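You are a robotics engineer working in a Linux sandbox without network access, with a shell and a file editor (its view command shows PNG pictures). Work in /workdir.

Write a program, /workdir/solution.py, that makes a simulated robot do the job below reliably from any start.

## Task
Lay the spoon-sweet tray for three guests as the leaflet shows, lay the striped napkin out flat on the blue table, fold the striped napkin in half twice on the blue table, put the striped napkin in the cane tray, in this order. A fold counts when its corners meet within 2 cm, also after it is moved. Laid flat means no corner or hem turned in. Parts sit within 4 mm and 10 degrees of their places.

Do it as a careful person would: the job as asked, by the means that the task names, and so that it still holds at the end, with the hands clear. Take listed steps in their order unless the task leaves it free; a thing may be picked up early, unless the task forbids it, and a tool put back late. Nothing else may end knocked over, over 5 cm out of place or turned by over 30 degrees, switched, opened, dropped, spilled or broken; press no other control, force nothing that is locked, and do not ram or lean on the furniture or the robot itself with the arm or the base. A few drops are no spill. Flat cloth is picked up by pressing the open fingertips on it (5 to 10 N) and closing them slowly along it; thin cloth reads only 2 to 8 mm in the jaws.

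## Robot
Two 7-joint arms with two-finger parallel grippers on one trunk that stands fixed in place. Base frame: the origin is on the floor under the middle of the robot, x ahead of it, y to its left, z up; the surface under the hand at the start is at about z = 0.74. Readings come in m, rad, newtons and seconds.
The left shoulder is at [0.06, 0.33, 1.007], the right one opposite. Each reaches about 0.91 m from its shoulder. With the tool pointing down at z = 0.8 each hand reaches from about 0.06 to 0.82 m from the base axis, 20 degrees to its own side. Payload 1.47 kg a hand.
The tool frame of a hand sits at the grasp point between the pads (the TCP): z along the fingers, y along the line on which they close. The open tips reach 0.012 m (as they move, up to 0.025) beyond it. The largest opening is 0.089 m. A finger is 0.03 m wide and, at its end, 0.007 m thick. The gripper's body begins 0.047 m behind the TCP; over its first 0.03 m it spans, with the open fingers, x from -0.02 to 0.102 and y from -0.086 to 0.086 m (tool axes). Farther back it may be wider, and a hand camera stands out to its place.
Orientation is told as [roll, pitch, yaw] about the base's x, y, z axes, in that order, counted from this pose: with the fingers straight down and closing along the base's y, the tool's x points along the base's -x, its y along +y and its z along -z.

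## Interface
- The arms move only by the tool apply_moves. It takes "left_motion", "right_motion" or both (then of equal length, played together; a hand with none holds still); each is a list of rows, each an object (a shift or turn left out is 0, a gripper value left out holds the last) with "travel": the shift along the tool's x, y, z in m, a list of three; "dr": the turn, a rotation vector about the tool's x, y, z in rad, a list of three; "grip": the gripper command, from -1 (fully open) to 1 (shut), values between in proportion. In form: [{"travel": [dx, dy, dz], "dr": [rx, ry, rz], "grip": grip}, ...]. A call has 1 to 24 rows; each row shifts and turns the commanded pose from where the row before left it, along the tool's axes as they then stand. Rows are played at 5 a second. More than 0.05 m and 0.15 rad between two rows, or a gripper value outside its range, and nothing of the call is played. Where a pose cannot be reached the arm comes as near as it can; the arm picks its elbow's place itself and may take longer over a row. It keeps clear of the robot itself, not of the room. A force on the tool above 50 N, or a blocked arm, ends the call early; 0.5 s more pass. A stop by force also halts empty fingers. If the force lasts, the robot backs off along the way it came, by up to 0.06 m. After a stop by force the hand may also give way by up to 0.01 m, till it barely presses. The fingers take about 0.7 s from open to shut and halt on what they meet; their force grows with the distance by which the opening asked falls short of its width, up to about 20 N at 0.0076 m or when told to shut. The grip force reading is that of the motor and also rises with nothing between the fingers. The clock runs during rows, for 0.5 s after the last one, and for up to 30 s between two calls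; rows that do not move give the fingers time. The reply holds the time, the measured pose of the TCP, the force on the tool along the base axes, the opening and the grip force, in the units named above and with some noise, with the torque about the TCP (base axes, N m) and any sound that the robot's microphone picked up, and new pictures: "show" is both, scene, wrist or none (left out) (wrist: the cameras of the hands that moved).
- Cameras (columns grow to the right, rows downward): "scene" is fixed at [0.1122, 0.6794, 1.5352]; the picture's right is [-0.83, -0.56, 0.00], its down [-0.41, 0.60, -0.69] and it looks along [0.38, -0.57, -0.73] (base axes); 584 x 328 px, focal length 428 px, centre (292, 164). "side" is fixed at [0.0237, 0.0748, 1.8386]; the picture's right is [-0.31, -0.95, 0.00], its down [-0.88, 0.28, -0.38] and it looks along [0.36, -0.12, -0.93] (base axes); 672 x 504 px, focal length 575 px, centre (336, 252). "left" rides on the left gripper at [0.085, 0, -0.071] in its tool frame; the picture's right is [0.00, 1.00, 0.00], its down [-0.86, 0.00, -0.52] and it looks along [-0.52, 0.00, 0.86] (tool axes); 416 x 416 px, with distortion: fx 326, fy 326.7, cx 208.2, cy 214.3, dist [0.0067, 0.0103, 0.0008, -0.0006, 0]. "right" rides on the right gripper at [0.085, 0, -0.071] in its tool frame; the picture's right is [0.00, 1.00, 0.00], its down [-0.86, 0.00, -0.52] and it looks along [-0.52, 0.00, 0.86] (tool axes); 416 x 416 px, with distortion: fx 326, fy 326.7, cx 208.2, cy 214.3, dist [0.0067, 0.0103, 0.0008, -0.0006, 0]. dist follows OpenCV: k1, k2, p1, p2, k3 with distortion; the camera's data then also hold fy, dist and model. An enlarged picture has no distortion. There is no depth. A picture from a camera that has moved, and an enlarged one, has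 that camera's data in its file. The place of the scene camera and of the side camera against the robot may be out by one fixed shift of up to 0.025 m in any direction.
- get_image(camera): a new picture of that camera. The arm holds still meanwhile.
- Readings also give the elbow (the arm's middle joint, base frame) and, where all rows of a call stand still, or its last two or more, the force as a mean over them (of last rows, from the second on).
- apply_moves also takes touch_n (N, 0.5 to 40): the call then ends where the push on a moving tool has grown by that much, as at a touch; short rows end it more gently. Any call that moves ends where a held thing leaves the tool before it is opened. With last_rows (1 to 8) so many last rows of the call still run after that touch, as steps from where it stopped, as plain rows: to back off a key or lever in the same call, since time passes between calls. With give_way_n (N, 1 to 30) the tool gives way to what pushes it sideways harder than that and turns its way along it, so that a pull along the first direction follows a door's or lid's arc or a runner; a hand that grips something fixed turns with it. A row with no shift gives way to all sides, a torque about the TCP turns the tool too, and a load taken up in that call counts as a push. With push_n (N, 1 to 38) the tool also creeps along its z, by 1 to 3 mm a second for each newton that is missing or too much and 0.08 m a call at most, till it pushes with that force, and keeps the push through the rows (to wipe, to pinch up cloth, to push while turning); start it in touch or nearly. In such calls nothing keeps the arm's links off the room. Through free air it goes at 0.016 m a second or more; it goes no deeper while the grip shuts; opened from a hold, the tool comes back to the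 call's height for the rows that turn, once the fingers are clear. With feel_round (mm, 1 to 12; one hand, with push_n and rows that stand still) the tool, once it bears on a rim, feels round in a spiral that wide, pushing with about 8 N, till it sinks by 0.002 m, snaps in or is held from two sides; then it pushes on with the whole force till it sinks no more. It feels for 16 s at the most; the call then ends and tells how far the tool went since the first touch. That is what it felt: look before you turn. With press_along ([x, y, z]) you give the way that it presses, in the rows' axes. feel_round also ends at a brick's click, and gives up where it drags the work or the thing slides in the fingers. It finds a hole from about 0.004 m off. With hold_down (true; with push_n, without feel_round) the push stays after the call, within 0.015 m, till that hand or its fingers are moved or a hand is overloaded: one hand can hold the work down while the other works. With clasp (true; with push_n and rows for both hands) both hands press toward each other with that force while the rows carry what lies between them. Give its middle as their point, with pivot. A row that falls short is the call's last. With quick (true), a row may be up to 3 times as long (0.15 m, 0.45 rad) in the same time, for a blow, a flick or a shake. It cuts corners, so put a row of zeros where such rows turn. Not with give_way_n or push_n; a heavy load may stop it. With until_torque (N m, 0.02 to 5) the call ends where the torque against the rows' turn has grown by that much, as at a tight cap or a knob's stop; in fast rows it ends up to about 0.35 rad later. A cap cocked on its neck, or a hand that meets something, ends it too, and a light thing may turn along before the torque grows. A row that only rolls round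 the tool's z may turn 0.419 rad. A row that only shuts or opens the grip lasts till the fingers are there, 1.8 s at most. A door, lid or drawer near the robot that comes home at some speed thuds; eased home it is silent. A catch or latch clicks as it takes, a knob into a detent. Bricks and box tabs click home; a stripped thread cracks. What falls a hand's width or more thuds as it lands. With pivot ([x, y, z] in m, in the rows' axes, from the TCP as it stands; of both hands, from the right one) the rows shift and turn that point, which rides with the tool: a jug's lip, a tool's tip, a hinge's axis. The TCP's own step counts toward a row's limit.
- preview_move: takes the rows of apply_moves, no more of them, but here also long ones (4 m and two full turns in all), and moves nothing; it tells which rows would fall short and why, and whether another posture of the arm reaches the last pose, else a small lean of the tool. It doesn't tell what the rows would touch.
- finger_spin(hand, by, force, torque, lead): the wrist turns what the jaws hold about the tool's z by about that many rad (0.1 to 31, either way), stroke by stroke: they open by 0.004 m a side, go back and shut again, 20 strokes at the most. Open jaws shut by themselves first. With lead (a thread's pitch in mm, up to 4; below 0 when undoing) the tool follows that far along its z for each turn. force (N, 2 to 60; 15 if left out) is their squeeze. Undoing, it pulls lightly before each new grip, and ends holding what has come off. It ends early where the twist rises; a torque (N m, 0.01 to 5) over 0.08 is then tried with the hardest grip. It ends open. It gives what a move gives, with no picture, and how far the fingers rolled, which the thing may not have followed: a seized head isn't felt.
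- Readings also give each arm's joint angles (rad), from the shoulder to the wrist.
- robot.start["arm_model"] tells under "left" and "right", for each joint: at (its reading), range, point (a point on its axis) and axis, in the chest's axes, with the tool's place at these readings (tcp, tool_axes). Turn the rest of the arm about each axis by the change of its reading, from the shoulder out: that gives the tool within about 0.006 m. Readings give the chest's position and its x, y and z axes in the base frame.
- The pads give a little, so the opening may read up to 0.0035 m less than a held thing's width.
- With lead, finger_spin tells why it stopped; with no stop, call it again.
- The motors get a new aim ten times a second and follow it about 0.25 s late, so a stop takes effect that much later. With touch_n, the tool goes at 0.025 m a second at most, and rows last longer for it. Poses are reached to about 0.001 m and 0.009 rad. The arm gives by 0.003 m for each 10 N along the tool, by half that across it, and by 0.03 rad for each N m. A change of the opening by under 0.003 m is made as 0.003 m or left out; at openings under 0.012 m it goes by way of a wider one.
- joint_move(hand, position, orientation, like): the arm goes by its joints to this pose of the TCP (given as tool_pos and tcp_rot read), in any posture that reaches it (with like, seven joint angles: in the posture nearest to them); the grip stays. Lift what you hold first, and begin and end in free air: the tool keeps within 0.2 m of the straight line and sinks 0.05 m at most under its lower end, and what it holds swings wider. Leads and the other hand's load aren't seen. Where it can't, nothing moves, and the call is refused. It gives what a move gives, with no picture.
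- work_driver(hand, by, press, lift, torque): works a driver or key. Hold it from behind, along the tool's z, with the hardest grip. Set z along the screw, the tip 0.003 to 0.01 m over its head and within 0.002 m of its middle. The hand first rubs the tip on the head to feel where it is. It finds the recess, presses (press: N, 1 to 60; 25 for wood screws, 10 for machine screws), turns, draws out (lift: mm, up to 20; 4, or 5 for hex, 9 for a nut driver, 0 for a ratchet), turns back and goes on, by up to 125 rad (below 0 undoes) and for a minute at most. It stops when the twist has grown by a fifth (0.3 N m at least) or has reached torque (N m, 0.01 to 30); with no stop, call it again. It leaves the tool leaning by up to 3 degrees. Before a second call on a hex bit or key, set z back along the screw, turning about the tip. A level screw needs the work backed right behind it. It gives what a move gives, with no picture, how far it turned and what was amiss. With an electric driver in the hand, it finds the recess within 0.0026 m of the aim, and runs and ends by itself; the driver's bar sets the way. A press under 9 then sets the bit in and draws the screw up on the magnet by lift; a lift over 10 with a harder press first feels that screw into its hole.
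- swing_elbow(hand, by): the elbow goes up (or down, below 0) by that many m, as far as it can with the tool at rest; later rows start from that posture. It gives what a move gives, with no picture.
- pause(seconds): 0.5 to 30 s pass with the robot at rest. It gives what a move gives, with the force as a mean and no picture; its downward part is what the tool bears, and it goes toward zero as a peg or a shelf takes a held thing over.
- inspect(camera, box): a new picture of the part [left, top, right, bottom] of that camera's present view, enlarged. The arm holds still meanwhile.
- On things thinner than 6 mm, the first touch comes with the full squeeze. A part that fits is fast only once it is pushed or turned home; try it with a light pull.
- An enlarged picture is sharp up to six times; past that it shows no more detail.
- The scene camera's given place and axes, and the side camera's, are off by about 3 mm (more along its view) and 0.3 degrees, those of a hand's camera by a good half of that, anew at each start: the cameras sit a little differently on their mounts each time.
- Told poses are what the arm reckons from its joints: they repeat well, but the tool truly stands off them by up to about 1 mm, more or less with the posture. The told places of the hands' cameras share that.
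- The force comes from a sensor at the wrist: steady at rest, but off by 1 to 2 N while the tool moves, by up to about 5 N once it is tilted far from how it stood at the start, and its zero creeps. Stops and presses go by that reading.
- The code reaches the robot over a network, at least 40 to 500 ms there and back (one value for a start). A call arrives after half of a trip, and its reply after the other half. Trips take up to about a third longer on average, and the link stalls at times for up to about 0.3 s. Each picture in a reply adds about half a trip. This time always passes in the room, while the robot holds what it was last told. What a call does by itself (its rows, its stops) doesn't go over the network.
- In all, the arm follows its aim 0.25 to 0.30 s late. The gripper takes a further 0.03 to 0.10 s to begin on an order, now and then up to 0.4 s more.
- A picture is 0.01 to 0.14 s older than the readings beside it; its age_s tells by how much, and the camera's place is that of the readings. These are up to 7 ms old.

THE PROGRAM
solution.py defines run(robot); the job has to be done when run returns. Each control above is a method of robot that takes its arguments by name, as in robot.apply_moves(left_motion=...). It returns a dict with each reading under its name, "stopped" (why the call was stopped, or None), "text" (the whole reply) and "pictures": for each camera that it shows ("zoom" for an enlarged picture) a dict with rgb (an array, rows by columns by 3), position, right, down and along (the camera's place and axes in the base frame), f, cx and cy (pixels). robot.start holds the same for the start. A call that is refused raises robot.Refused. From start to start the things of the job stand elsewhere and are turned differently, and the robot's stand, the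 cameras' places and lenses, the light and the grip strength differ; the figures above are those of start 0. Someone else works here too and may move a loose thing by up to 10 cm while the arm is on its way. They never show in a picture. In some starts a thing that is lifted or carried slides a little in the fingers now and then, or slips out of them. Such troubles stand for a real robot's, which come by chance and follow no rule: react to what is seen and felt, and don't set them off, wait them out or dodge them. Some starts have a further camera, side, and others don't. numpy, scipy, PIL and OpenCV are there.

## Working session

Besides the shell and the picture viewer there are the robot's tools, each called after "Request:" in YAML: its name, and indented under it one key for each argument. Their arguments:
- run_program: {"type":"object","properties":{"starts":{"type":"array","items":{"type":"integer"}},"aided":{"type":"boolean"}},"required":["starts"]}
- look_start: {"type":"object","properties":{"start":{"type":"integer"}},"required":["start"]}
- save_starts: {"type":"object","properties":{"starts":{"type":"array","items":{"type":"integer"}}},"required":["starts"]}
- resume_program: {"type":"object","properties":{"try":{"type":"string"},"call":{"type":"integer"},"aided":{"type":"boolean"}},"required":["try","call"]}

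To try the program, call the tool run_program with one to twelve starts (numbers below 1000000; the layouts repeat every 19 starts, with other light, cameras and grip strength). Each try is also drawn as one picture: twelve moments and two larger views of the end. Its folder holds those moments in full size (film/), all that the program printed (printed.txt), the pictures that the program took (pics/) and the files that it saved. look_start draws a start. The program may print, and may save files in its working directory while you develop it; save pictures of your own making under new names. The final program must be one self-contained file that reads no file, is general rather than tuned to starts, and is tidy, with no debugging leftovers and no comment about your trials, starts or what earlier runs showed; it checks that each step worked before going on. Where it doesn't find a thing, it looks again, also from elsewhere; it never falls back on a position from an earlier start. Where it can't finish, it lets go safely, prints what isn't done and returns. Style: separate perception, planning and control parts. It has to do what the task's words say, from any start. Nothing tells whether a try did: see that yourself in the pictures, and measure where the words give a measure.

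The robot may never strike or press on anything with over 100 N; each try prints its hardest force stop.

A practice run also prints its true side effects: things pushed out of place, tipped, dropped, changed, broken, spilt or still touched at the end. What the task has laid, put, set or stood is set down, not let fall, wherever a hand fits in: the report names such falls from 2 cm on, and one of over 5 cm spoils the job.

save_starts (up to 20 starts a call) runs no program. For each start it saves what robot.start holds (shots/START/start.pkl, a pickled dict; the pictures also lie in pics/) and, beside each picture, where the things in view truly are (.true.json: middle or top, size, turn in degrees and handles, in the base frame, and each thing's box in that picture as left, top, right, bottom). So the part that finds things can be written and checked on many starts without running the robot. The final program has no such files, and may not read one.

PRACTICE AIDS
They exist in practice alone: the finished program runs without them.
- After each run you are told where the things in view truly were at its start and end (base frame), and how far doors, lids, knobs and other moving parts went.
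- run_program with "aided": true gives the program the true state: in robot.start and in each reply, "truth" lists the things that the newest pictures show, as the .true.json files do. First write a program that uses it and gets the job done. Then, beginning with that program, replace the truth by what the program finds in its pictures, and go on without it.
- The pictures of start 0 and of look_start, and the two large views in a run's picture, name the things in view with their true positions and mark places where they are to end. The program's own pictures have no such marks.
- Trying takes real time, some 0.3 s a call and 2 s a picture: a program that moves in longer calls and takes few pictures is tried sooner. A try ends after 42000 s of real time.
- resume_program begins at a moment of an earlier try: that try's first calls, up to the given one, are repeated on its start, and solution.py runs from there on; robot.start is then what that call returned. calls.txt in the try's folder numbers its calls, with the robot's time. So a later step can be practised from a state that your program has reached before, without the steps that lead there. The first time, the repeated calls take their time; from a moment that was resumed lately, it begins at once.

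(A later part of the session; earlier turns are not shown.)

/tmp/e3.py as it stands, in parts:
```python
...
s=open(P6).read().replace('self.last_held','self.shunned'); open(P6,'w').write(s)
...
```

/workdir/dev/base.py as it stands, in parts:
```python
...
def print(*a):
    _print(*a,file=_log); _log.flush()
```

Request:
resume_program:
  try: "036_start221"
  call: 163
  aided: true

```text
start 221: the program ran to its end; ended at 503 s after 39 calls; force stops 0; side effects: none; picture: runs/052_start221/film.png
truly, at the start (base frame, m): serving tray middle [0.576, 0.188, 0.761], turned -91.0 degrees; guest glass middle [0.485, 0.5, 0.778], turned 63.0 degrees; sweet dish middle [0.655, 0.618, 0.756], turned 164.0 degrees; sweet fork middle [0.331, 0.151, 0.8], turned -97.0 degrees; guest glass middle [0.347, 0.513, 0.778], turned -124.0 degrees; sweet dish middle [0.445, 0.378, 0.756], turned -93.0 degrees; sweet fork middle [0.328, 0.127, 0.8], turned -97.0 degrees; guest glass middle [0.449, 0.246, 0.778], turned 61.0 degrees; sweet dish middle [0.355, 0.366, 0.756], turned 163.0 degrees; sweet fork middle [0.33, 0.103, 0.8], turned -97.0 degrees; fig sweet jar middle [0.441, 0.144, 0.774], turned -108.0 degrees; striped napkin middle [0.508, -0.041, 0.756], its own corners [[0.399, 0.0, 0.741], [0.44, -0.036, 0.741], [0.592, -0.049, 0.741], [0.527, 0.047, 0.769]], 33% lying open; blue table top [0.655, 0.1, 0.74], turned 90.0 degrees; cane tray top [0.416, -0.315, 0.745], turned 100.0 degrees; fork block middle [0.331, 0.127, 0.757], turned -97.0 degrees; cane tray middle [0.416, -0.315, 0.751], turned -80.0 degrees
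truly, at the end (base frame, m): serving tray middle [0.576, 0.188, 0.761], turned -91.0 degrees; guest glass middle [0.485, 0.5, 0.778], turned 63.0 degrees; sweet dish middle [0.655, 0.618, 0.756], turned 164.0 degrees; sweet fork middle [0.331, 0.151, 0.8], turned -97.0 degrees; guest glass middle [0.347, 0.513, 0.778], turned -124.0 degrees; sweet dish middle [0.445, 0.378, 0.756], turned -93.0 degrees; sweet fork middle [0.328, 0.127, 0.8], turned -97.0 degrees; guest glass middle [0.449, 0.246, 0.778], turned 61.0 degrees; sweet dish middle [0.355, 0.366, 0.756], turned 163.0 degrees; sweet fork middle [0.33, 0.103, 0.8], turned -97.0 degrees; fig sweet jar middle [0.441, 0.144, 0.774], turned -108.0 degrees; striped napkin middle [0.454, -0.148, 0.743], its own corners [[0.397, -0.222, 0.745], [0.407, -0.216, 0.741], [0.397, -0.216, 0.741], [0.394, -0.217, 0.741]], 26% lying open; blue table top [0.655, 0.1, 0.74], turned 90.0 degrees; cane tray top [0.43, -0.493, 0.745], turned 100.0 degrees; fork block middle [0.331, 0.127, 0.757], turned -97.0 degrees
```

Request:
resume_program:
  try: "036_start221"
  call: 163
  aided: true

```text
start 221: the program ran to its end; ended at 450 s after 27 calls; force stops 0; side effects: none; picture: runs/053_start221/film.png
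truly, at the start (base frame, m): serving tray middle [0.576, 0.188, 0.761], turned -91.0 degrees; guest glass middle [0.485, 0.5, 0.778], turned 63.0 degrees; sweet dish middle [0.655, 0.618, 0.756], turned 164.0 degrees; sweet fork middle [0.331, 0.151, 0.8], turned -97.0 degrees; guest glass middle [0.347, 0.513, 0.778], turned -124.0 degrees; sweet dish middle [0.445, 0.378, 0.756], turned -93.0 degrees; sweet fork middle [0.328, 0.127, 0.8], turned -97.0 degrees; guest glass middle [0.449, 0.246, 0.778], turned 61.0 degrees; sweet dish middle [0.355, 0.366, 0.756], turned 163.0 degrees; sweet fork middle [0.33, 0.103, 0.8], turned -97.0 degrees; fig sweet jar middle [0.441, 0.144, 0.774], turned -108.0 degrees; striped napkin middle [0.508, -0.041, 0.756], its own corners [[0.399, 0.0, 0.741], [0.44, -0.036, 0.741], [0.592, -0.049, 0.741], [0.527, 0.047, 0.769]], 33% lying open; blue table top [0.655, 0.1, 0.74], turned 90.0 degrees; cane tray top [0.416, -0.315, 0.745], turned 100.0 degrees; fork block middle [0.331, 0.127, 0.757], turned -97.0 degrees; cane tray middle [0.416, -0.315, 0.751], turned -80.0 degrees
truly, at the end (base frame, m): serving tray middle [0.576, 0.188, 0.761], turned -91.0 degrees; guest glass middle [0.485, 0.5, 0.778], turned 63.0 degrees; sweet dish middle [0.655, 0.618, 0.756], turned 164.0 degrees; sweet fork middle [0.331, 0.151, 0.8], turned -97.0 degrees; guest glass middle [0.347, 0.513, 0.778], turned -124.0 degrees; sweet dish middle [0.445, 0.378, 0.756], turned -93.0 degrees; sweet fork middle [0.328, 0.127, 0.8], turned -97.0 degrees; guest glass middle [0.449, 0.246, 0.778], turned 61.0 degrees; sweet dish middle [0.355, 0.366, 0.756], turned 163.0 degrees; sweet fork middle [0.33, 0.103, 0.8], turned -97.0 degrees;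 fig sweet jar middle [0.441, 0.144, 0.774], turned -108.0 degrees; striped napkin middle [0.46, -0.173, 0.745], its own corners [[0.418, -0.264, 0.742], [0.405, -0.229, 0.741], [0.381, -0.221, 0.741], [0.413, -0.25, 0.741]], 29% lying open; blue table top [0.655, 0.1, 0.74], turned 90.0 degrees; cane tray top [0.43, -0.493, 0.745], turned 100.0 degrees; fork block middle [0.331, 0.127, 0.757], turned -97.0 degrees
```

```bash
cd /workdir; for r in 052 053; do python3 dev/t28.py "$r*" 2; grep -h "STEP\|^SQ\|SNAP view\|Error" runs/$r*/log.txt; done
```

```text
221 ('0.044', '8') l r
    0 s701 -459 -158    | -453 -155    | -494  110    | -495  111    |
    P      -441 -151 165| -437 -147 169| -479  111 166| -479  111 168| 
    S      -450 -150 166| -448 -148 169| -484  116 166| -483  118 168| E270
    S      -445 -150 166| -444 -148 170| -490  114 167| -490  116 169| E270
    S      -441 -139 166| -439 -136 170| -477  113 167| -477  115 169| E256
    S      -105 -127  -1| -102 -125   3| -101  118  -0| -102  120   2| E246
    H      -110  -10 122|  -98   -9 128|  -97   19 121|  -96   18 123| E32
  std      -107 -123   3| -102 -125   7| -102 -112   7| -101 -122   7| E13
    R E13 #39
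SNAP view 3 share 0.52 box [141 278] d 5 T 0.51 [270, 2, 270, 7, 271, 269] z [4 4 2 1]
STEP 0.0 0.0026 27.6
STEP 0.25 0.0026 19.9
STEP 0.5 0.0029 27.9
STEP 0.75 0.0032 18.6
SQ 22.7 24.4
SNAP view 39 share 0.27 box [142 143] d 4 T 0.26 [12, 10, 3, 7, 7, 13] z [5 1 1 1]
221 ('0.044', '8') l r
    0 s754 -435 -148    | -429 -145    | -467  121    | -467  122    |
    P      -449 -120 168| -444 -118 169| -473   98 165| -471  113 166| 
    S      -155 -104  -0| -152  -98   2| -117  125  -3| -112  136  -0| E244
    H      -127  -30 114| -123  -15 115| -108   14 127|  -98    4 140| E52
  std      -150 -107   6| -136 -110   7| -113 -115   7| -102 -139   7| E58
    R E57 #27
SNAP view 3 share 0.52 box [141 278] d 5 T 0.51 [270, 2, 270, 7, 271, 269] z [4 4 2 1]
STEP 0.45 0.0058 3.5
SQ 22.1 7.5
SNAP view 27 share 0.30 box [157 171] d 28 T 0.29 [37, 25, 43, 15, 57, 22] z [2 1 1 1]
```

```bash
cd /workdir; cp -r dev/old/v36 /tmp/v36 2>/dev/null
cat > dev/t43.py <<'E'
# accepted flat views and the fold-1 result that followed
import sys,re,glob
for pat in sys.argv[1:]:
  for d in sorted(glob.glob('/workdir/runs/'+pat)):
    last=None; pend=None
    for l in open(d+'/log.txt'):
        if l.startswith('SNAP view'):
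            if pend: print(d[-12:-9],d[-3:],pend[10:].strip(),'|',pin,'=>',l[10:].strip()); pend=None
            last=l
        if l.startswith('FOLD') and float(re.search(r' s([\d.]+)',l)[1])>0.2: pend=last; pin=''
        if l.startswith('PINCH'): pin=' '.join(l.split()[1:3])
E
python3 dev/t43.py '045*' | sed 's/share //g; s/, /,/g'
```

```text
045 232 858 1.04 box [278 280] d 9 T 0.98 [262,271,273,274,386,377] z [3 5 1 2] | l2.1 r2.1 => 875 0.52 box [142 282] d 5 T 0.5 [12,271,9,277,275,272] z [ 1 10  3  1]
045 233 357 0.99 box [271 277] d 5 T 0.94 [259,268,271,262,381,368] z [2 4 1 2] | l2.3 r2.3 => 376 0.52 box [141 280] d 7 T 0.49 [22,262,9,270,279,253] z [1 0 1 3]
045 233 547 1.03 box [278 279] d 2 T 0.98 [271,264,271,273,381,381] z [6 6 2 5] | l2.1 r2.1 => 563 0.53 box [142 281] d 6 T 0.51 [273,2,270,9,273,270] z [1 1 3 9]
045 233 778 1.03 box [275 283] d 3 T 0.97 [272,268,272,269,386,378] z [6 6 5 6] | l2.1 r2.1 => 793 0.53 box [140 285] d 4 T 0.51 [272,9,277,10,280,270] z [10 10  4  1]
045 234 625 1.02 box [276 279] d 4 T 0.97 [265,269,272,271,383,379] z [1 1 1 1] | l2.2 r2.2 => 642 0.53 box [141 283] d 6 T 0.51 [269,7,273,3,275,267] z [4 1 1 5]
045 234 818 1.04 box [276 281] d 4 T 0.98 [272,268,270,276,386,382] z [2 1 1 4] | l2.2 r2.2 => 835 0.54 box [141 284] d 4 T 0.5 [26,258,16,273,273,259] z [ 2  8 11 21]
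045 237 598 1.00 box [272 280] d 4 T 0.95 [264,263,265,257,383,359] z [ 4 11  6 14] | l2.0 r2.0 => 613 0.52 box [140 279] d 8 T 0.49 [259,24,264,35,268,254] z [14 17  1  5]
045 239 414 1.03 box [276 281] d 6 T 0.98 [266,259,270,276,379,378] z [ 2  7 15  1] | l1.9 r1.9 => 430 0.53 box [143 281] d 6 T 0.5 [11,261,18,276,268,270] z [ 2 11 16  1]
045 239 605 1.03 box [277 280] d 4 T 0.98 [271,270,271,270,389,376] z [3 6 2 1] | l1.9 r1.9 => 621 0.54 box [141 285] d 7 T 0.51 [12,269,12,272,280,261] z [1 7 5 7]
045 240 1490 1.03 box [278 280] d 5 T 0.99 [269,270,273,273,387,380] z [2 1 8 1] | l1.9 r1.9 => 1506 0.53 box [142 280] d 5 T 0.51 [271,8,275,4,278,268] z [3 3 1 1]
045 241 654 1.04 box [280 281] d 3 T 0.99 [268,275,276,275,389,385] z [1 1 2 1] | l2.0 r2.0 => 669 0.53 box [142 281] d 5 T 0.5 [273,5,276,4,277,272] z [1 1 3 4]
045 243 352 1.02 box [273 283] d 5 T 0.97 [262,274,263,271,384,373] z [9 5 1 6] | l1.9 r1.9 => 368 0.54 box [142 286] d 6 T 0.51 [13,274,11,273,283,263] z [1 8 2 1]
045 243 711 1.01 box [275 278] d 4 T 0.95 [262,268,270,269,379,377] z [12  6  3  7] | l1.9 r1.9 => 726 0.52 box [140 281] d 6 T 0.5 [17,270,7,269,273,267] z [16  1  9 15]
045 246 717 1.06 box [291 292] d 8 T 0.92 [260,242,271,261,372,359] z [ 1  9 11  1] |  => 723 1.06 box [291 295] d 8 T 0.92 [260,242,271,261,372,359] z [ 1  9 11  1]
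045 246 723 1.06 box [291 295] d 8 T 0.92 [260,242,271,261,372,359] z [ 1  9 11  1] | l2.0 r6.7 => 741 0.53 box [213 262] d 23 T 0.46 [221,214,230,22,230,238] z [ 1 10 13 10]
045 246 822 1.09 box [287 288] d 7 T 0.95 [260,255,265,257,367,366] z [ 4 15 13 13] |  => 828 1.09 box [287 288] d 8 T 0.95 [260,255,265,257,367,366] z [ 4 15 13 13]
045 246 828 1.09 box [287 288] d 8 T 0.95 [260,255,265,257,367,366] z [ 4 15 13 13] | l5.5 r0.8 => 846 0.59 box [170 300] d 17 T 0.51 [268,35,269,9,260,278] z [ 5 17  1  4]
045 246 895 1.12 box [288 293] d 6 T 0.97 [273,264,267,260,378,375] z [7 1 1 2] |  => 901 1.12 box [288 293] d 6 T 0.97 [273,264,267,260,378,375] z [7 1 1 2]
045 246 901 1.12 box [288 293] d 6 T 0.97 [273,264,267,260,378,375] z [7 1 1 2] | l2.0 r1.5 => 916 0.57 box [147 294] d 7 T 0.51 [262,17,270,4,273,259] z [5 8 1 5]
045 247 388 1.03 box [279 282] d 4 T 0.98 [271,275,271,268,391,377] z [4 3 1 1] | l2.0 r2.0 => 404 0.53 box [140 285] d 2 T 0.5 [7,276,10,272,282,266] z [4 1 1 4]
045 250 622 1.04 box [278 283] d 8 T 0.98 [255,266,279,267,385,369] z [1 1 1 1] | l2.1 r2.1 => 638 0.53 box [143 281] d 6 T 0.51 [15,267,9,265,274,258] z [1 8 1 3]
045 250 728 1.02 box [275 280] d 5 T 0.97 [264,273,264,271,379,379] z [ 3 10  2  1] | l2.1 r2.1 => 743 0.53 box [143 277] d 5 T 0.5 [266,10,272,5,271,267] z [ 5 11  3  1]
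```

```bash
cd /workdir; cat dev/t10.py; cat dev/lib.py | head -60; python3 dev/t10.py 3 500 '045_start233:357' '045_start237:598' '045_start239:414' '045_start243:711' '045_start234:818,835'
```

```text
# top views of given pictures: t10.py cols size run:n,n ...
import sys; sys.path.insert(0,'/workdir/dev')
from t5 import *
cols,size=int(sys.argv[1]),int(sys.argv[2]); T=[]
for a in sys.argv[3:]:
    pat,ns=a.split(':'); d=glob.glob(f'/workdir/runs/{pat}')[0]
    for n in ns.split(','):
        v=load(f'{d}/c{int(n):03d}.pkl'); t=[t for t in v.truth if t['name']=='striped napkin'][0]; C=np.array(t['own_corners'])
        W=0.18 if t["lies_open"]>0.36 else 0.115; g=Grid.around(t["centre"][:2],W,2*W/size)
        o=cv2.remap(v.picture['rgb'],v.project(lifted(g.xy,0.001)).astype(np.float32),None,cv2.INTER_CUBIC)[size-1::-1,size-1::-1].copy()
        for i,p in enumerate(C):
            q=size-1-(p[:2]-g.low)/g.cell; q=(int(round(q[1])),int(round(q[0]))); cv2.circle(o,q,2,(0,255,0),1); cv2.putText(o,'%d:%d'%(i,round((p[2]-.74)*1000)),(q[0]+4-34*(i>1),q[1]-3+15*(i%2)),0,0.36,(0,0,255),1)
        cv2.putText(o,'%s#%s T%.2f'%(d[-3:],n,t['lies_open']),(3,13),0,0.4,(255,255,255),1); T.append(o)
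montage(T,cols)
import glob,pickle,sys,os
_src=''.join(open(f).read() for f in sorted(glob.glob('/workdir/dev/p[0-9]*.py'),key=lambda f:f.replace('_','0')))
def note(*a): print(*a)
exec(compile(_src,'src','exec'))
np.set_printoptions(precision=4,suppress=True,linewidth=200)
def load(f,mount=np.zeros(6)):
    p=pickle.load(open(f,'rb')); h=p['camera']
    class R: start=p['readings']
    A=Arms(R); v=View(p,h,A.pose(h),A.opening(h),mount); v.file=f; v.truth=p['truth']; return v
def views(d,mount=np.zeros(6)): return [load(f,mount) for f in sorted(glob.glob(f'/workdir/runs/{d}/c*.pkl'))]
def known(V,name):
    o={}
    for v in V:
        for t in v.truth or []:
            if t['name']==name and 'centre' in t: o[tuple(t['centre'])]=t
    return list(o.values())
def montage(T,cols,out='/workdir/v/a.png'):
    T=list(T)
    while len(T)%cols: T.append(T[0]*0)
    cv2.imwrite(out,np.vstack([np.hstack(T[i:i+cols]) for i in range(0,len(T),cols)])[...,::-1])
def plane(v,o,a,b,ha,hb,res,step=0.01,grid=0.3):
    S,T=np.meshgrid(np.arange(-ha,ha,res),np.arange(hb,-hb,-res))
    uv=v.project(np.array(o)+S[...,None]*np.array(a)+T[...,None]*np.array(b)).astype(np.float32)
    im=cv2.remap(v.picture['rgb'],uv,None,cv2.INTER_CUBIC); ov=im.copy()
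    for k in range(-40,41):
        u=int(round((k*step+ha)/res)); w=int(round((hb-k*step)/res)); col=(255,0,0) if k==0 else (255,255,0) if k%5==0 else (255,255,255)
        cv2.line(ov,(u,0),(u,5000),col,1); cv2.line(ov,(0,w),(5000,w),col,1)
    return cv2.addWeighted(im,1-grid,ov,grid,0)
def overlay(v,things,scale=1.0,label=''):
    im=v.picture['rgb'].copy(); im[v.clear==0]=(im[v.clear==0]*0.6+(0,0,60)).astype(np.uint8); im=cv2.resize(im,None,fx=scale,fy=scale,interpolation=cv2.INTER_CUBIC if scale>=1 else cv2.INTER_AREA)
    for t in things:
        (pts,nrm,h,rays),n=sight_edges(v,t,0.002); r=misfit(v,(pts,nrm,h,rays),t)
        for e in t.kind.edges:
            P=t.outward(e.points); N=e.normals@turn2(t.yaw).T; H=t.lift+e.height
            for u in v.project(lifted(P,H)): cv2.circle(im,tuple(((u+0.5)*scale).astype(int).tolist()),1,(255,0,0),-1)
        for u,a in zip(v.project(lifted(t.outward(pts),h+t.lift)),r): cv2.circle(im,tuple(((u+0.5)*scale).astype(int).tolist()),1,(0,255,0) if abs(a)<1.5 else (255,255,0),-1)
    cv2.putText(im,v.file.split('/')[-1][:-4]+' '+label,(4,14),0,0.45,(255,255,0),1)
    return im
def refreshes(d,pat='*'):
    out=[]
    for f in sorted(glob.glob(f'/workdir/runs/{d}/f[0-9]*_{pat}.pk')):
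        r=pickle.load(open(f,'rb')); v=load(f'/workdir/runs/{d}/c{r["n"]:03d}.pkl'); v.eye,v.axes=r['eye'],r['axes']
        m=copy.copy(v); m.clear=np.unpackbits(r['clear'])[:416*416].reshape(416,416); r['v'],r['m']=v,m; r['chain']=v.picture['chain']; out.append(r)
    return out
KINDS={k.name:k for k in (TRAY,JAR,GLASS,DISH,BLOCK,BASKET)}
```

View /workdir/v/a.png

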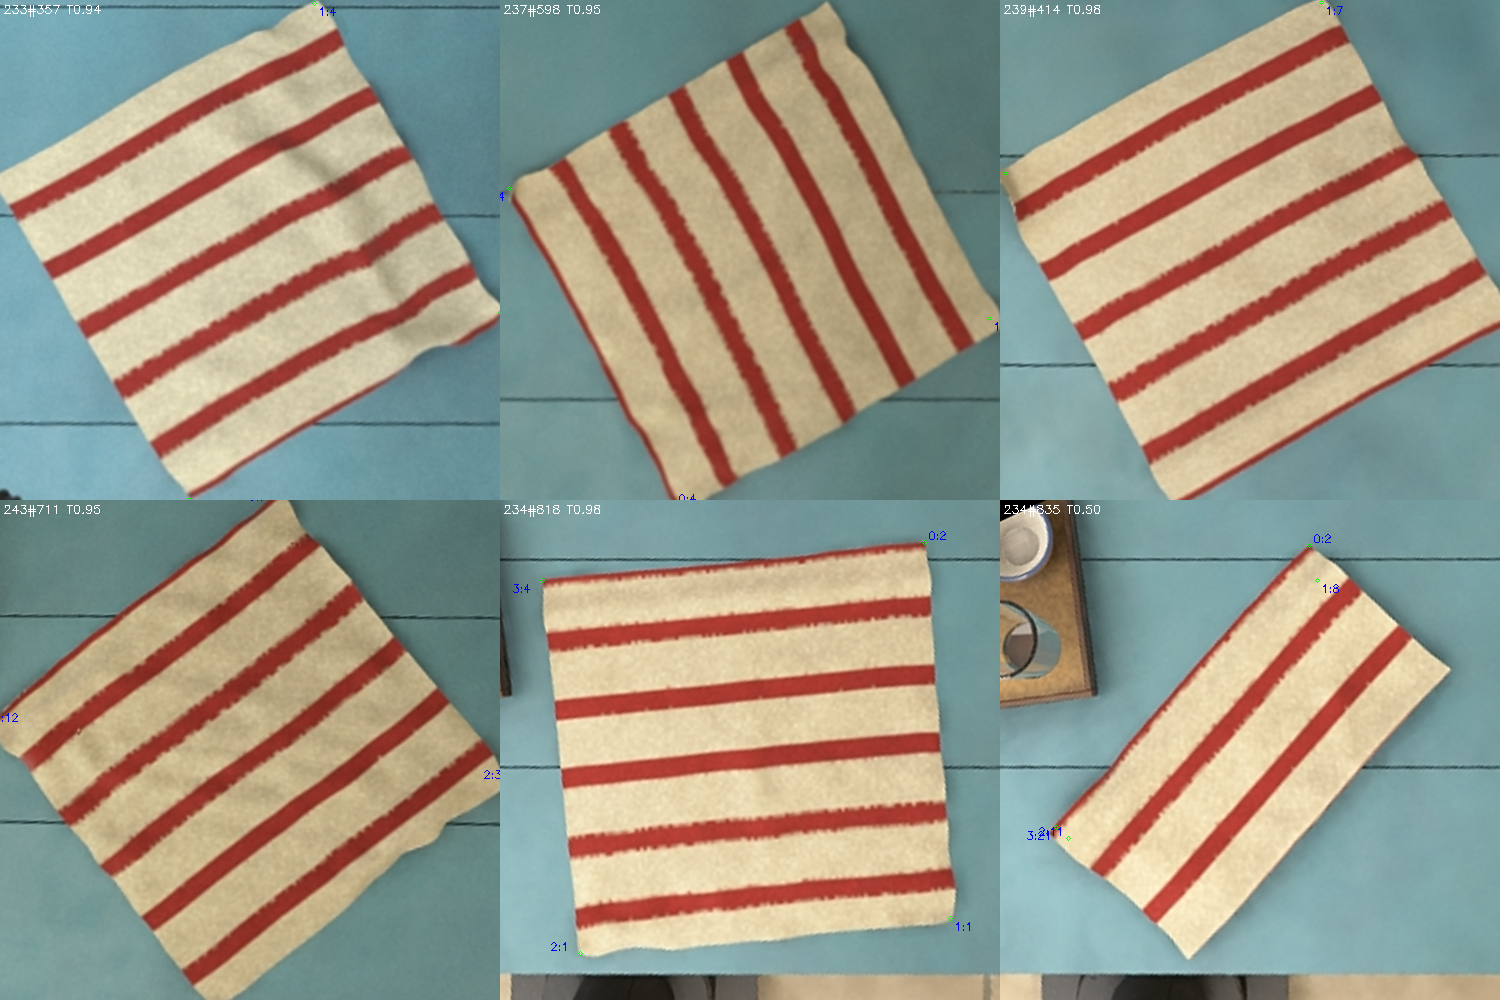

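```bash
cd /workdir; grep -n "def turn_over" -A22 dev/old/v35/p6_napkin.py; grep -n "def flatten" -A22 dev/old/v35/p6_napkin.py; grep -n "def plan_turning" -A24 dev/old/v35/p3b_napkin.py; cat dev/cl.py; python3 dev/cl.py '045_start248' | cut -c1-150 | tail -45
```

```text
204:    def turn_over(self, cloth, carry):
205-        """Lays the napkin with its free hem upside down, for the next spreading to take it by that hem."""
206-        note('FLIP', carry.down[-1], carry.margin)
207-        self.pinch_up(cloth, carry)
208-        self.trace(carry, carry.up + carry.down)
209-        self.undo_pinches(carry)
210-        self.scene.napkin, self.last_held, self.wiped, self.last_share = self.site.xy, [carry.down[2].end(hand) for hand in HANDS], [], 0.4
211-
212-    def spread(self, cloth):
213-        """Lays the napkin out by two of its tips, or else by one. Where that brings no gain, the pinch is varied."""
214-        first, self.wiped = self.last_share is None, []
215-        self.stalls = 0 if first or cloth.share > min(self.last_share + 0.06, 0.85) else self.stalls + 1
216-        self.last_share = cloth.share
217-        style = OTHER_STYLES[(self.stalls - 1) % len(OTHER_STYLES)] if self.stalls else PLAIN
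218-        carry = None if first or self.stalls % 4 == 3 else self.choose_spreading(cloth, style)
219-        if carry:
220-            self.pinch_up(cloth, carry)
221-            self.last_held = [carry.down[-1].end(hand) for hand in HANDS]
222-            self.trace(carry, carry.up, 0.18)
223-            span = self.stretch(carry)
224-            self.trace(carry, [replace(line, span=span) for line in carry.down])
225-        else:
226-            tip = max(cloth.tips(), key=lambda tip: min(tip.turn, 1.0) + 2 * tip.likeness * (not first) - 8 * dist(tip.xy, (0.2, 0.0)))
177:    def flatten(self, cloth):
178-        """Wipes a flaw out of a napkin that is nearly flat, turns it over where that did not help, and spreads any other."""
179-        flaw = cloth.flaw()
180-        if cloth.share > 0.94 and DEEPEST_FLAWS[0] <= flaw.depth < 0.028:
181-            wipe = plan_wipe(flaw, self.scene.solids())
182-            if wipe.margin > 0 and all(dist(flaw.xy, spot) > 0.04 for spot in self.wiped):
183-                return self.wipe(cloth, flaw, wipe)
184-            hems = [hem for hem in hems_of(cloth) if dist(hem.middle, flaw.xy) > 0.24]
185-            turning = plan_turning(cloth, hems, self.site, self.scene.table, self.scene.solids())
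186-            if turning and turning.margin > -0.002:
187-                return self.turn_over(cloth, turning)
188-        self.spread(cloth)
189-
190-    def wipe(self, cloth, flaw, wipe):
191-        arms, hand = self.arms, wipe.hand
192-        note('WIPE', hand, flaw, wipe.margin)
193-        self.bench.take_turn(hand)
194-        self.come_over(cloth, {hand: wipe.poses[0]}, WIPE_OPENINGS[0])
195-        self.touch_down(hand)
196-        rows = [dict(row_between(a, b), grip=grip_command(opening))
197-                for a, b, opening in zip(wipe.poses, wipe.poses[1:], WIPE_OPENINGS[1:])]
198-        arms.play({hand: [STILL] * 4 + rows}, push_n=OPT['wipe'])
199-        note('TORQUE', np.dot(arms.readings[hand + '_ft_torque'], np.append(turn2(np.pi / 2) @ flaw.outward, 0)), arms.pose(hand).lean @ flaw.outward, wipe.poses[-1].lean @ flaw.outward)
270:def plan_turning(cloth, hems, site, table, solids):
271-    """Both hands let the napkin hang by one of these hems, lay its lower part down on its face,
272-    and the rest back over that."""
273-    carries = []
274-    for hem, shift in itertools.product(hems, patch((0.0, -0.04, 0.04), (0.02, -0.01))):
275-        pinches, first, way, hanging = hem_pinches(cloth, replace(hem, span=hem.span - 0.008), PLAIN)
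276-        if abs(wrap(first.yaw - site.yaw)) < 2.2:
277-            middle, upper = Line(site.outward(shift), first.yaw + wrap(site.yaw - first.yaw), first.span), hanging - 0.17
278-            turning = middle.moved(-way * 0.115, upper + 0.004)
279-            down = touching_down(turning.moved(-way * upper, 0), -way, hanging, 0.04) + [
280-                turning, middle.moved(-way * 0.03, 0.03), middle.moved(0, 0.018), middle.moved(0, 0.008)]
281-            carries.append(plan_carry(pinches, first, hoist(first, down[0]), down, solids))
282-            if carries[-1].margin > 0.006:
283-                break
284-    return max(carries, key=lambda carry: carry.margin, default=None)
285-
286-
287-def fold_pinches(line, style):
288-    return {hand: Pinch(line.end(hand), heading(line.yaw), style) for hand in HANDS}
289-
290-
291-def middle_lines(cloth):
292-    """The lines that the napkin can be folded along, each both ways round, with the length of the halves."""
293-    corners = cloth.frame()
294-    middles = (corners + np.roll(corners, -1, 0)) / 2
# compact cloth log: cl.py 'run*'
import sys,glob,re
for d in sorted(glob.glob('/workdir/runs/'+sys.argv[1]),key=lambda s:int(s.split('start')[-1])):
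    out=[]; on=False; opt={}
    for l in open(d+'/log.txt'):
        w=l.split()
        if l.startswith('TRAY DONE'): on=True
        if l.startswith('TROUBLE'): out.append('!'+l[8:50].strip())
        if not on: continue
        if l.startswith('OPT'): opt=dict(x.split('=') for x in w[1:])
        if l.startswith('SNAP view'):
            s=float(w[4]); m=re.search(r'box \[ ?(\d+) +(\d+)\] d (-?\d+)(?: T ([\d.]+) \[(.*?)\])?',l); D=sorted(map(int,m[5].split(','))) if m[5] else [0]*6
            x='d'+m[3] if s>0.85 else 'e%d[%s,%s]d%s'%(D[1],m[1],m[2],m[3]) if D[1]<50 and D[2]>220 else 'E%d[%s,%s]d%s'%(D[5],m[1],m[2],m[3]) if D[5]<90 else ''
            out.append('| #%s %d%s'%(w[2],round(s*100),x))
        elif l.startswith('WIPE'): out.append('WIPE%s'%opt.get('wipe',''))
        elif l.startswith('TURN'): out.append('TURN%.0f%s'%(57.3*float(w[2]),'' if float(w[3])>0 else 'no'))
        elif l.startswith('FLIP'): out.append('FLIP')
        elif l.startswith('TUG'): out.append('HI' if re.search(r'h0\.3',l) else 'tug')
        elif l.startswith('FOLD'): out.append('FOLD(%s)'%'/'.join('%.0f'%(1000*float(opt[k])) for k in ('clamp','ridge') if k in opt))
        elif l.startswith('STOW'): out.append('STOW')
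        elif l.startswith('PINCH'):
            m=re.search(r'opening=([\d.]+), push=(\d+), cover=([\d.]+), inset=([\d.]+), turn=([\d.]+)',l)
            k={('0.038','6'):'',('0.038','3'):'L',('0.038','4'):'A',('0.05','10'):'F',('0.044','3'):'I',('0.038','5'):'',('0.038','8'):'',('0.05','7'):'F',('0.06','8'):''}.get((m[1],m[2]),'%s/%s:'%(m[1][3:],m[2]))
            out.append(k+'/'.join(x[1:] for x in w[1:3] if x[0] in 'lr'))
        elif l.startswith('SETBACK'): out.append('x'+w[-2][:4]+w[-1][:4])
        elif l.startswith('ALL'): out.append('DONE')
        elif l.startswith('TRACE'): out.append('t:'+w[1])
        elif l.startswith('Traceback'): out.append('CRASH')
    print(d.split('start')[-1],' '.join(out)); print()
248 | #292 32 tug 3.2 | #306 36 L2.7/5.7 | #328 40 A2.4/8.4 | #348 75 1.9/1.9 | #366 101d10 WIPE | #374 90d13 2.4/1.9 | #394 86d11 8.4/1.9 | #411 100d
```

```bash
cd /workdir; python3 dev/cl.py '045*' | grep -v '^$'
```

```text
232 | #281 31 tug 2.4 | #292 33 L8.7/3.6 | #311 39 A6.9/0.9 | #331 45 3.6/2.4 | #351 91d41 2.4/2.4 | #372 96d33 2.1/2.1 | #391 98d32 0.0/2.4 xmissit | #412 99d30 0.0/2.7 xmissit | #432 98d30 2.4/2.4 | #453 92d32 3.3/2.7 | #475 93d30 4.5/2.1 | #497 89d40 2.4/2.4 | #518 98d27 6.0/2.1 | #540 97d29 2.4/2.1 | #561 96d29 7.5/2.1 | #578 93d28 2.7/2.1 | #596 92d29 2.4/2.4 | #617 90d30 2.7/2.4 | #637 88d29 3.6/2.4 | #658 87d30 2.1/2.1 | #678 99d23 WIPE | #686 101d18 WIPE | #694 101d15 WIPE | #702 100d16 2.4/2.1 | #724 103d10 2.1/2.1 | #744 104d11 WIPE | #752 103d16 2.1/2.1 | #770 102d11 WIPE | #778 103d13 2.4/2.1 | #799 104d11 WIPE | #807 103d14 2.4/2.4 | #828 103d9 WIPE | #836 103d9 2.4/2.4 | #858 104d9 FOLD() 37/7:2.1/2.1 | #875 52e12[142,282]d5 FOLD(12) 6/10:2.7/3.3 | #899 28E31[145,149]d11 STOW 6.0 DONE F8.4 | #935 37 L3.9/2.1 | #955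 43 2.1/2.1 | #973 40 L2.4/3.6 !time
233 | #316 34 tug 2.3 | #327 43 2.3/8.5 | #349 98d7 WIPE | #357 99d5 FOLD() 37/7:2.3/2.3 | #376 52e22[141,280]d7 FOLD(12) 6/10:3.2/2.8 | #402 30E70[149,178]d16 HI L3.2 | #418 30 A3.7/7.1 | #439 44 4.4/11.3 | #460 93d18 2.1/3.7 | #480 94d7 1.6/2.1 | #497 91d8 TURN-87 | #506 78 2.3/2.3 | #527 92d6 2.3/2.3 | #547 103d2 FOLD() 37/7:2.1/2.1 | #563 53e9[142,281]d6 FOLD(5) 6/10:9.2/2.1 | #586 29E41[145,167]d24 HI L3.2 | #601 37 8.5/3.2 | #623 37e26[128,297]d37 L2.8/2.1 | #643 41 A7.1/4.4 | #663 42 HI 2.3 | #679 32 I3.7/3.2 | #699 41 2.3/4.4 | #720 45 L2.8/2.3 | #741 76 2.3/2.3 | #761 101d5 2.1/2.1 | #778 103d3 FOLD() 37/7:2.1/2.1 | #793 53e10[140,285]d4 FOLD(5) 6/10:6.0/2.8 | #818 29E35[150,159]d22 HI L0.0 xmissit | #828 29E41[152,161]d23 HI A2.3 !time
234 | #366 33 tug 2.5 | #377 36 L2.5/2.2 | #396 47 3.6/2.9 | #416 46 L2.5/2.5 | #433 44 A2.5/1.4 | #452 48 HI 2.2 | #464 33 I6.8/1.1 | #482 35 F5.8/1.4 | #502 32 L4.3/2.9 | #523 40 2.5/4.3 | #543 48 7.9/2.2 t:lost | #563 53 L2.2/0.0 xmissit | #579 58 A4.3/2.2 | #600 93d9 2.2/2.2 | #617 101d10 WIPE | #625 102d4 FOLD() 37/7:2.2/2.2 | #642 53e7[141,283]d6 FOLD(12) 6/10:2.5/9.7 | #665 28E61[143,164]d29 HI L4.3 | #680 26 A4.0/0.0 xmissit | #698 25 HI 2.5 | #711 47 2.2/9.4 | #728 82 2.2/2.2 | #745 99d8 2.5/2.2 | #765 103d8 WIPE | #773 75 L2.2/2.2 | #790 103d7 WIPE | #798 100d7 2.5/2.2 | #818 104d4 FOLD() 37/7:2.2/2.2 | #835 54e26[141,284]d4 FOLD(5) 6/10:2.9/2.5 | #859 29E44[152,154]d10 STOW 4.3 F2.9 xcanetray | #894 31 L2.9/2.2 !time
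237 | #363 33 tug 2.9 | #377 35 tug L0.7 | #388 27 A2.0/2.0 | #410 49 3.6/3.6 | #430 48 L4.0/3.6 | #452 50 HI A2.3 | #464 42 HI 2.9 | #476 30 I2.9/0.0 xmissit | #495 33 HI F2.9 | #507 38 L2.3/8.8 | #524 45 0.0/2.9 xmissit | #540 48 tug L2.0 | #551 62 4.0/5.9 | #571 62 L2.0/8.8 t:short t:short t:short | #590 100d11 WIPE | #598 100d4 FOLD() 37/7:2.0/2.0 | #613 52e35[140,279]d8 FOLD(5) 6/10:3.2/2.0 | #635 25E67[140,147]d13 STOW 4.3 DONE F10.1 | #669 38 A2.0/2.9 | #691 76 4.0/2.0 | #711 85 TURN-88 xwasmove | #715 85 TURN-88 | #723 68 L2.3/2.3 | #745 87d17 TURN-98 | #754 80 2.9/2.3 | #776 91d35 3.2/2.0 | #797 92d19 TURN-93 xwasmove | #801 92d19 4.0/2.3 | #821 87d15 4.0/2.3 | #842 85 L2.9/2.3 | #864 80 A3.6/2.0 | #883 85 TURN-104 | #892 71 7.6/2.9 !time
239 | #339 37 tug 2.8 | #353 44 1.9/7.7 t:short t:short t:short t:short t:short | #375 82 TURN91 | #384 76 2.5/1.9 | #406 103d7 WIPE | #414 103d6 FOLD() 37/7:1.9/1.9 | #430 53e18[143,281]d6 FOLD(12) 6/10:4.3/2.8 | #453 27E26[143,144]d5 STOW 8.7 DONE F9.9 | #484 36 L3.1/1.9 | #504 49 5.3/9.9 | #528 83 TURN-93 | #537 71 1.9/1.9 | #556 101d12 WIPE | #568 99d12 WIPE | #576 99d11 1.9/1.9 | #593 103d9 WIPE | #605 103d4 FOLD() 37/7:1.9/1.9 | #621 54e12[141,285]d7 FOLD(5) 6/10:2.5/8.7 | #643 29E48[146,163]d25 HI L0.0 xmissit | #653 29E47[145,166]d28 HI A0.0 xmissit | #663 29E46[145,165]d28 HI 2.8 | #678 37 1.9/2.5 | #696 87d21 8.1/1.9 t:short | #714 99d14 WIPE | #722 99d13 2.5/1.9 t:short t:short t:short | #744 100d14 WIPE | #752 100d14 2.5/1.9 t:short t:short t:short | #774 101d13 WIPE | #782 101d12 2.5/1.9 t:short t:short t:short | #804 102d12 WIPE | #812 102d13 2.5/1.9 t:short t:short t:short t:short | #835 102d13 WIPE | #843 101d14 TURN89 | #852 86d12 1.9/1.9 | #870 103d13 WIPE | #878 102d13 WIPE | #886 103d14 1.9/1.9 | #906 103d16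 WIPE | #914 103d16 TURN-90 | #923 85 2.5/2.5 !time
240 !a dish is not in its pocket: it is not to | #1441 35 tug 2.2 | #1452 43 1.9/3.7 | #1472 87d5 1.9/1.9 | #1490 103d5 FOLD() 37/7:1.9/1.9 | #1506 53e8[142,280]d5 FOLD(12) 6/10:4.4/3.3 | #1530 27E19[143,145]d7 STOW 8.9 DONE F10.4 | #1561 31 L3.7/1.9 | #1580 30 A2.2/5.2 | #1601 29 HI 3.0 | #1613 41 3.0/1.9 | #1634 39 L5.6/2.2 | #1655 81 1.9/1.9 | #1674 96d24 2.2/1.9 | #1697 99d21 1.9/1.9 | #1714 101d23 WIPE !time
241 | #480 33 tug 2.3 | #491 35 tug L4.7 | #505 28 HI A2.0 | #517 29 HI 2.0 | #531 47 tug 3.9 | #547 44 tug L0.8 t:lost | #559 43 A1.6/2.0 | #578 57 10.5/2.0 t:short t:short t:short | #599 92d9 2.0/2.0 | #618 100d18 WIPE | #626 101d5 TURN-90 | #635 87d16 2.0/2.0 | #654 104d3 FOLD() 37/7:2.0/2.0 | #669 53e5[142,281]d5 FOLD(5) 6/10:9.7/2.0 | #692 30E87[165,166]d11 HI L11.7 | #706 36 11.3/2.0 | #724 79 TURN-63 | #733 74 9.0/2.0 | #752 98d14 TURN-91 | #761 80 2.0/9.0 | #778 40 tug L2.0 | #789 56 7.4/2.0 t:lost | #813 39 tug L3.9 | #827 43 A3.1/2.3 | #846 60 2.0/2.0 | #863 95d25 2.0/2.0 | #882 98d25 WIPE | #890 98d24 3.9/2.0 | #912 97d22 5.9/2.0 | #932 102d12 2.0/2.0 | #950 99d10 WIPE | #962 58 L10.5/2.0 | #980 84 5.9/2.0 | #1000 85 9.0/2.0 !time
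243 | #299 33 tug 1.9 | #310 36 L2.4/2.4 | #332 72 2.4/1.9 | #352 102d5 FOLD() 37/7:1.9/1.9 | #368 54e13[142,286]d6 FOLD(12) 6/10:2.9/8.4 | #390 30E70[157,169]d5 STOW 5.5 DONE F7.7 | #424 31 tug L2.9 | #438 30 HI A1.9 | #450 40 tug 2.9 | #465 31 L3.6/3.1 | #486 43 1.9/4.3 | #508 33 tug L4.1 | #522 33 HI A2.9 | #534 37 HI 1.9 | #546 51 tug 1.9 | #558 43 tug L6.5 | #573 43 A3.1/6.5 | #595 50 8.4/2.4 | #616 77 1.9/3.6 | #637 85 2.9/1.9 | #658 90d15 TURN-89 | #667 89d13 1.9/1.9 | #686 99d18 WIPE | #695 100d8 WIPE | #703 100d8 WIPE | #711 101d4 FOLD() 37/7:1.9/1.9 | #726 52e17[140,281]d6 FOLD(12) 6/10:2.4/3.1 | #749 26E38[141,146]d11 STOW 8.4 DONE F7.9 | #780 30 L4.3/4.8 | #802 27 A1.7/5.3 | #824 52 8.9/7.7 | #842 58 tug L1.9 !time
246 | #525 35 tug 2.5 | #536 37 tug L1.5 | #549 32 HI A9.2 | #561 46 tug 8.5 | #572 39e16[125,288]d33 tug L2.0 | #585 39e31[130,297]d33 HI A1.5 | #597 70 TURN127 | #608 64 2.0/2.0 | #625 78 2.0/1.5 | #645 101d2 xwasmove | #651 101d2 2.5/2.5 | #670 106d11 WIPE | #678 106d11 xwasmove | #684 106d11 WIPE | #691 106d10 xwasmove | #697 106d10 WIPE | #704 106d9 xwasmove | #710 106d9 WIPE | #717 106d8 FOLD() xwasmove | #723 106d8 FOLD() 37/7:2.0/6.7 t:lost | #741 53 L3.5/2.0 | #762 58 A3.5/1.5 | #784 64 2.0/2.0 | #806 108d13 WIPE | #814 108d9 WIPE | #822 109d7 FOLD() xwasmove | #828 109d8 FOLD() 37/7:5.5/0.8 | #846 59e35[170,300]d17 L2.5/5.3 | #866 64 A2.0/8.8 | #887 112d12 WIPE | #895 112d6 FOLD() xwasmove | #901 112d6 FOLD() 37/7:2.0/1.5 | #916 57e17[147,294]d7 HI 2.0 | #928 48 HI I2.0 | #942 45 F1.5/4.0 | #966 52 2.7/2.0 | #991 69 4.5/2.5 | #1013 77 2.0/2.5 | #1032 77 L8.8/2.7 | #1054 80 A2.0/2.0 | #1074 101d18 xwasmove | #1082 101d17 3.2/2.0 | #1103 105d14 xwasmove | #1109 105d14 2.5/1.5 !time
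247 | #310 35 tug 3.5 | #324 45 2.0/3.9 | #347 49 L2.3/3.1 | #368 72 2.0/2.3 | #388 103d4 FOLD() 37/7:2.0/2.0 | #404 53e10[140,285]d2 FOLD(5) 6/10:3.1/9.7 | #427 29E43[145,165]d23 HI L2.7 | #439 38 2.0/6.6 t:short t:short | #460 46 2.0/2.3 t:short t:short t:short | #482 52 L2.0/3.9 | #502 55 A2.0/3.9 | #521 60 HI 1.6 | #533 45 I2.0/3.1 | #553 75 3.1/2.3 | #573 75 TURN-72 | #582 72 L2.0/3.9 | #604 67 A2.3/2.0 | #624 99d20 WIPE | #635 99d21 2.0/2.0 | #652 103d18 WIPE | #661 103d18 TURN-88 | #670 82 2.3/2.3 | #692 103d17 WIPE | #701 103d17 TURN-87 | #710 81 2.0/2.0 | #728 103d17 WIPE | #738 103d17 TURN-88 | #747 81 2.3/2.3 | #769 104d18 WIPE | #779 103d18 TURN-89 | #789 82 2.0/2.0 | #807 103d17 WIPE | #817 103d18 TURN-88 | #826 81 4.3/2.0 | #848 98d19 TURN-89 | #857 80 2.0/2.0 | #875 103d18 WIPE | #883 103d17 2.0/2.3 | #903 103d17 WIPE | #911 103d17 2.0/2.3 | #931 103d17 WIPE | #939 103d18 2.3/2.3 | #959 103d16 WIPE | #967 103d17 2.0/2.0 | #984 104d16 WIPE | #992 103d17 2.3/2.0 !time
248 | #292 32 tug 3.2 | #306 36 L2.7/5.7 | #328 40 A2.4/8.4 | #348 75 1.9/1.9 | #366 101d10 WIPE | #374 90d13 2.4/1.9 | #394 86d11 8.4/1.9 | #411 100d16 WIPE | #419 102d11 WIPE | #427 102d10 1.9/1.9 | #444 103d10 WIPE | #452 103d11 2.4/1.9 | #472 104d11 WIPE | #480 104d11 1.9/1.9 | #499 102d13 WIPE | #507 103d12 1.9/1.9 | #525 103d12 WIPE | #533 101d15 WIPE | #541 101d13 1.9/2.4 | #561 102d13 WIPE | #569 101d13 WIPE | #577 101d13 1.9/2.4 | #599 101d13 WIPE | #607 101d13 0.0/1.9 xmissit | #626 94d13 WIPE | #634 101d12 1.9/1.9 | #652 104d12 WIPE | #660 104d12 1.9/1.9 | #678 101d13 WIPE | #686 103d13 WIPE | #694 103d12 1.9/1.9 | #712 104d12 WIPE | #720 101d12 1.9/1.9 | #739 83 L1.9/1.9 | #756 104d11 WIPE | #764 104d11 1.9/1.9 | #781 100d12 1.9/1.9 | #799 104d13 WIPE | #807 98d14 1.9/1.9 | #826 104d13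 WIPE | #834 104d12 1.9/2.4 | #855 103d12 WIPE | #863 100d13 1.9/1.9 | #883 102d12 WIPE | #891 103d11 1.9/1.9 | #909 104d12 WIPE | #917 104d12 1.9/1.9 | #936 104d12 WIPE | #944 103d12 1.9/2.4 | #965 97d14 1.9/1.9 | #984 102d12 WIPE | #992 100d12 1.9/1.9 | #1009 103d12 WIPE | #1017 104d12 1.9/1.9 | #1034 99d12 1.9/2.4 | #1054 105d12 WIPE | #1062 105d13 1.9/1.9 | #1079 102d13 1.9/2.4 | #1100 100d14 WIPE !time
250 | #489 33 tug 2.4 | #500 46 2.1/6.9 | #520 69 2.1/2.1 | #539 102d10 WIPE | #547 102d9 2.1/2.1 | #564 103d8 WIPE | #572 103d8 2.1/2.1 | #589 104d8 WIPE | #597 103d9 2.1/2.1 | #614 104d8 WIPE | #622 104d8 FOLD() 37/7:2.1/2.1 | #638 53e15[143,281]d6 FOLD(5) 6/10:2.7/3.3 | #659 28E22[144,145]d6 STOW 6.3 DONE F10.5 | #692 52 L2.1/2.1 | #710 92d11 2.1/2.1 | #728 102d5 FOLD() 37/7:2.1/2.1 | #743 53e10[143,277]d5 FOLD(5) 6/10:3.9/3.6 | #766 27E16[143,143]d4 STOW 6.3 DONE F9.9 | #799 42 L2.7/1.5 | #818 42 A8.7/2.1 | #835 43 HI 1.5 | #847 41 I0.9/1.2 | #864 45 F8.4/2.7 t:short | #885 37 L1.5/2.1 | #906 46 1.5/6.3 | #928 96d16 2.1/4.5 | #948 101d12 WIPE | #956 98d9 WIPE | #964 98d9 2.1/2.1 | #982 102d12 WIPE | #990 102d11 6.0/2.1 !time
```

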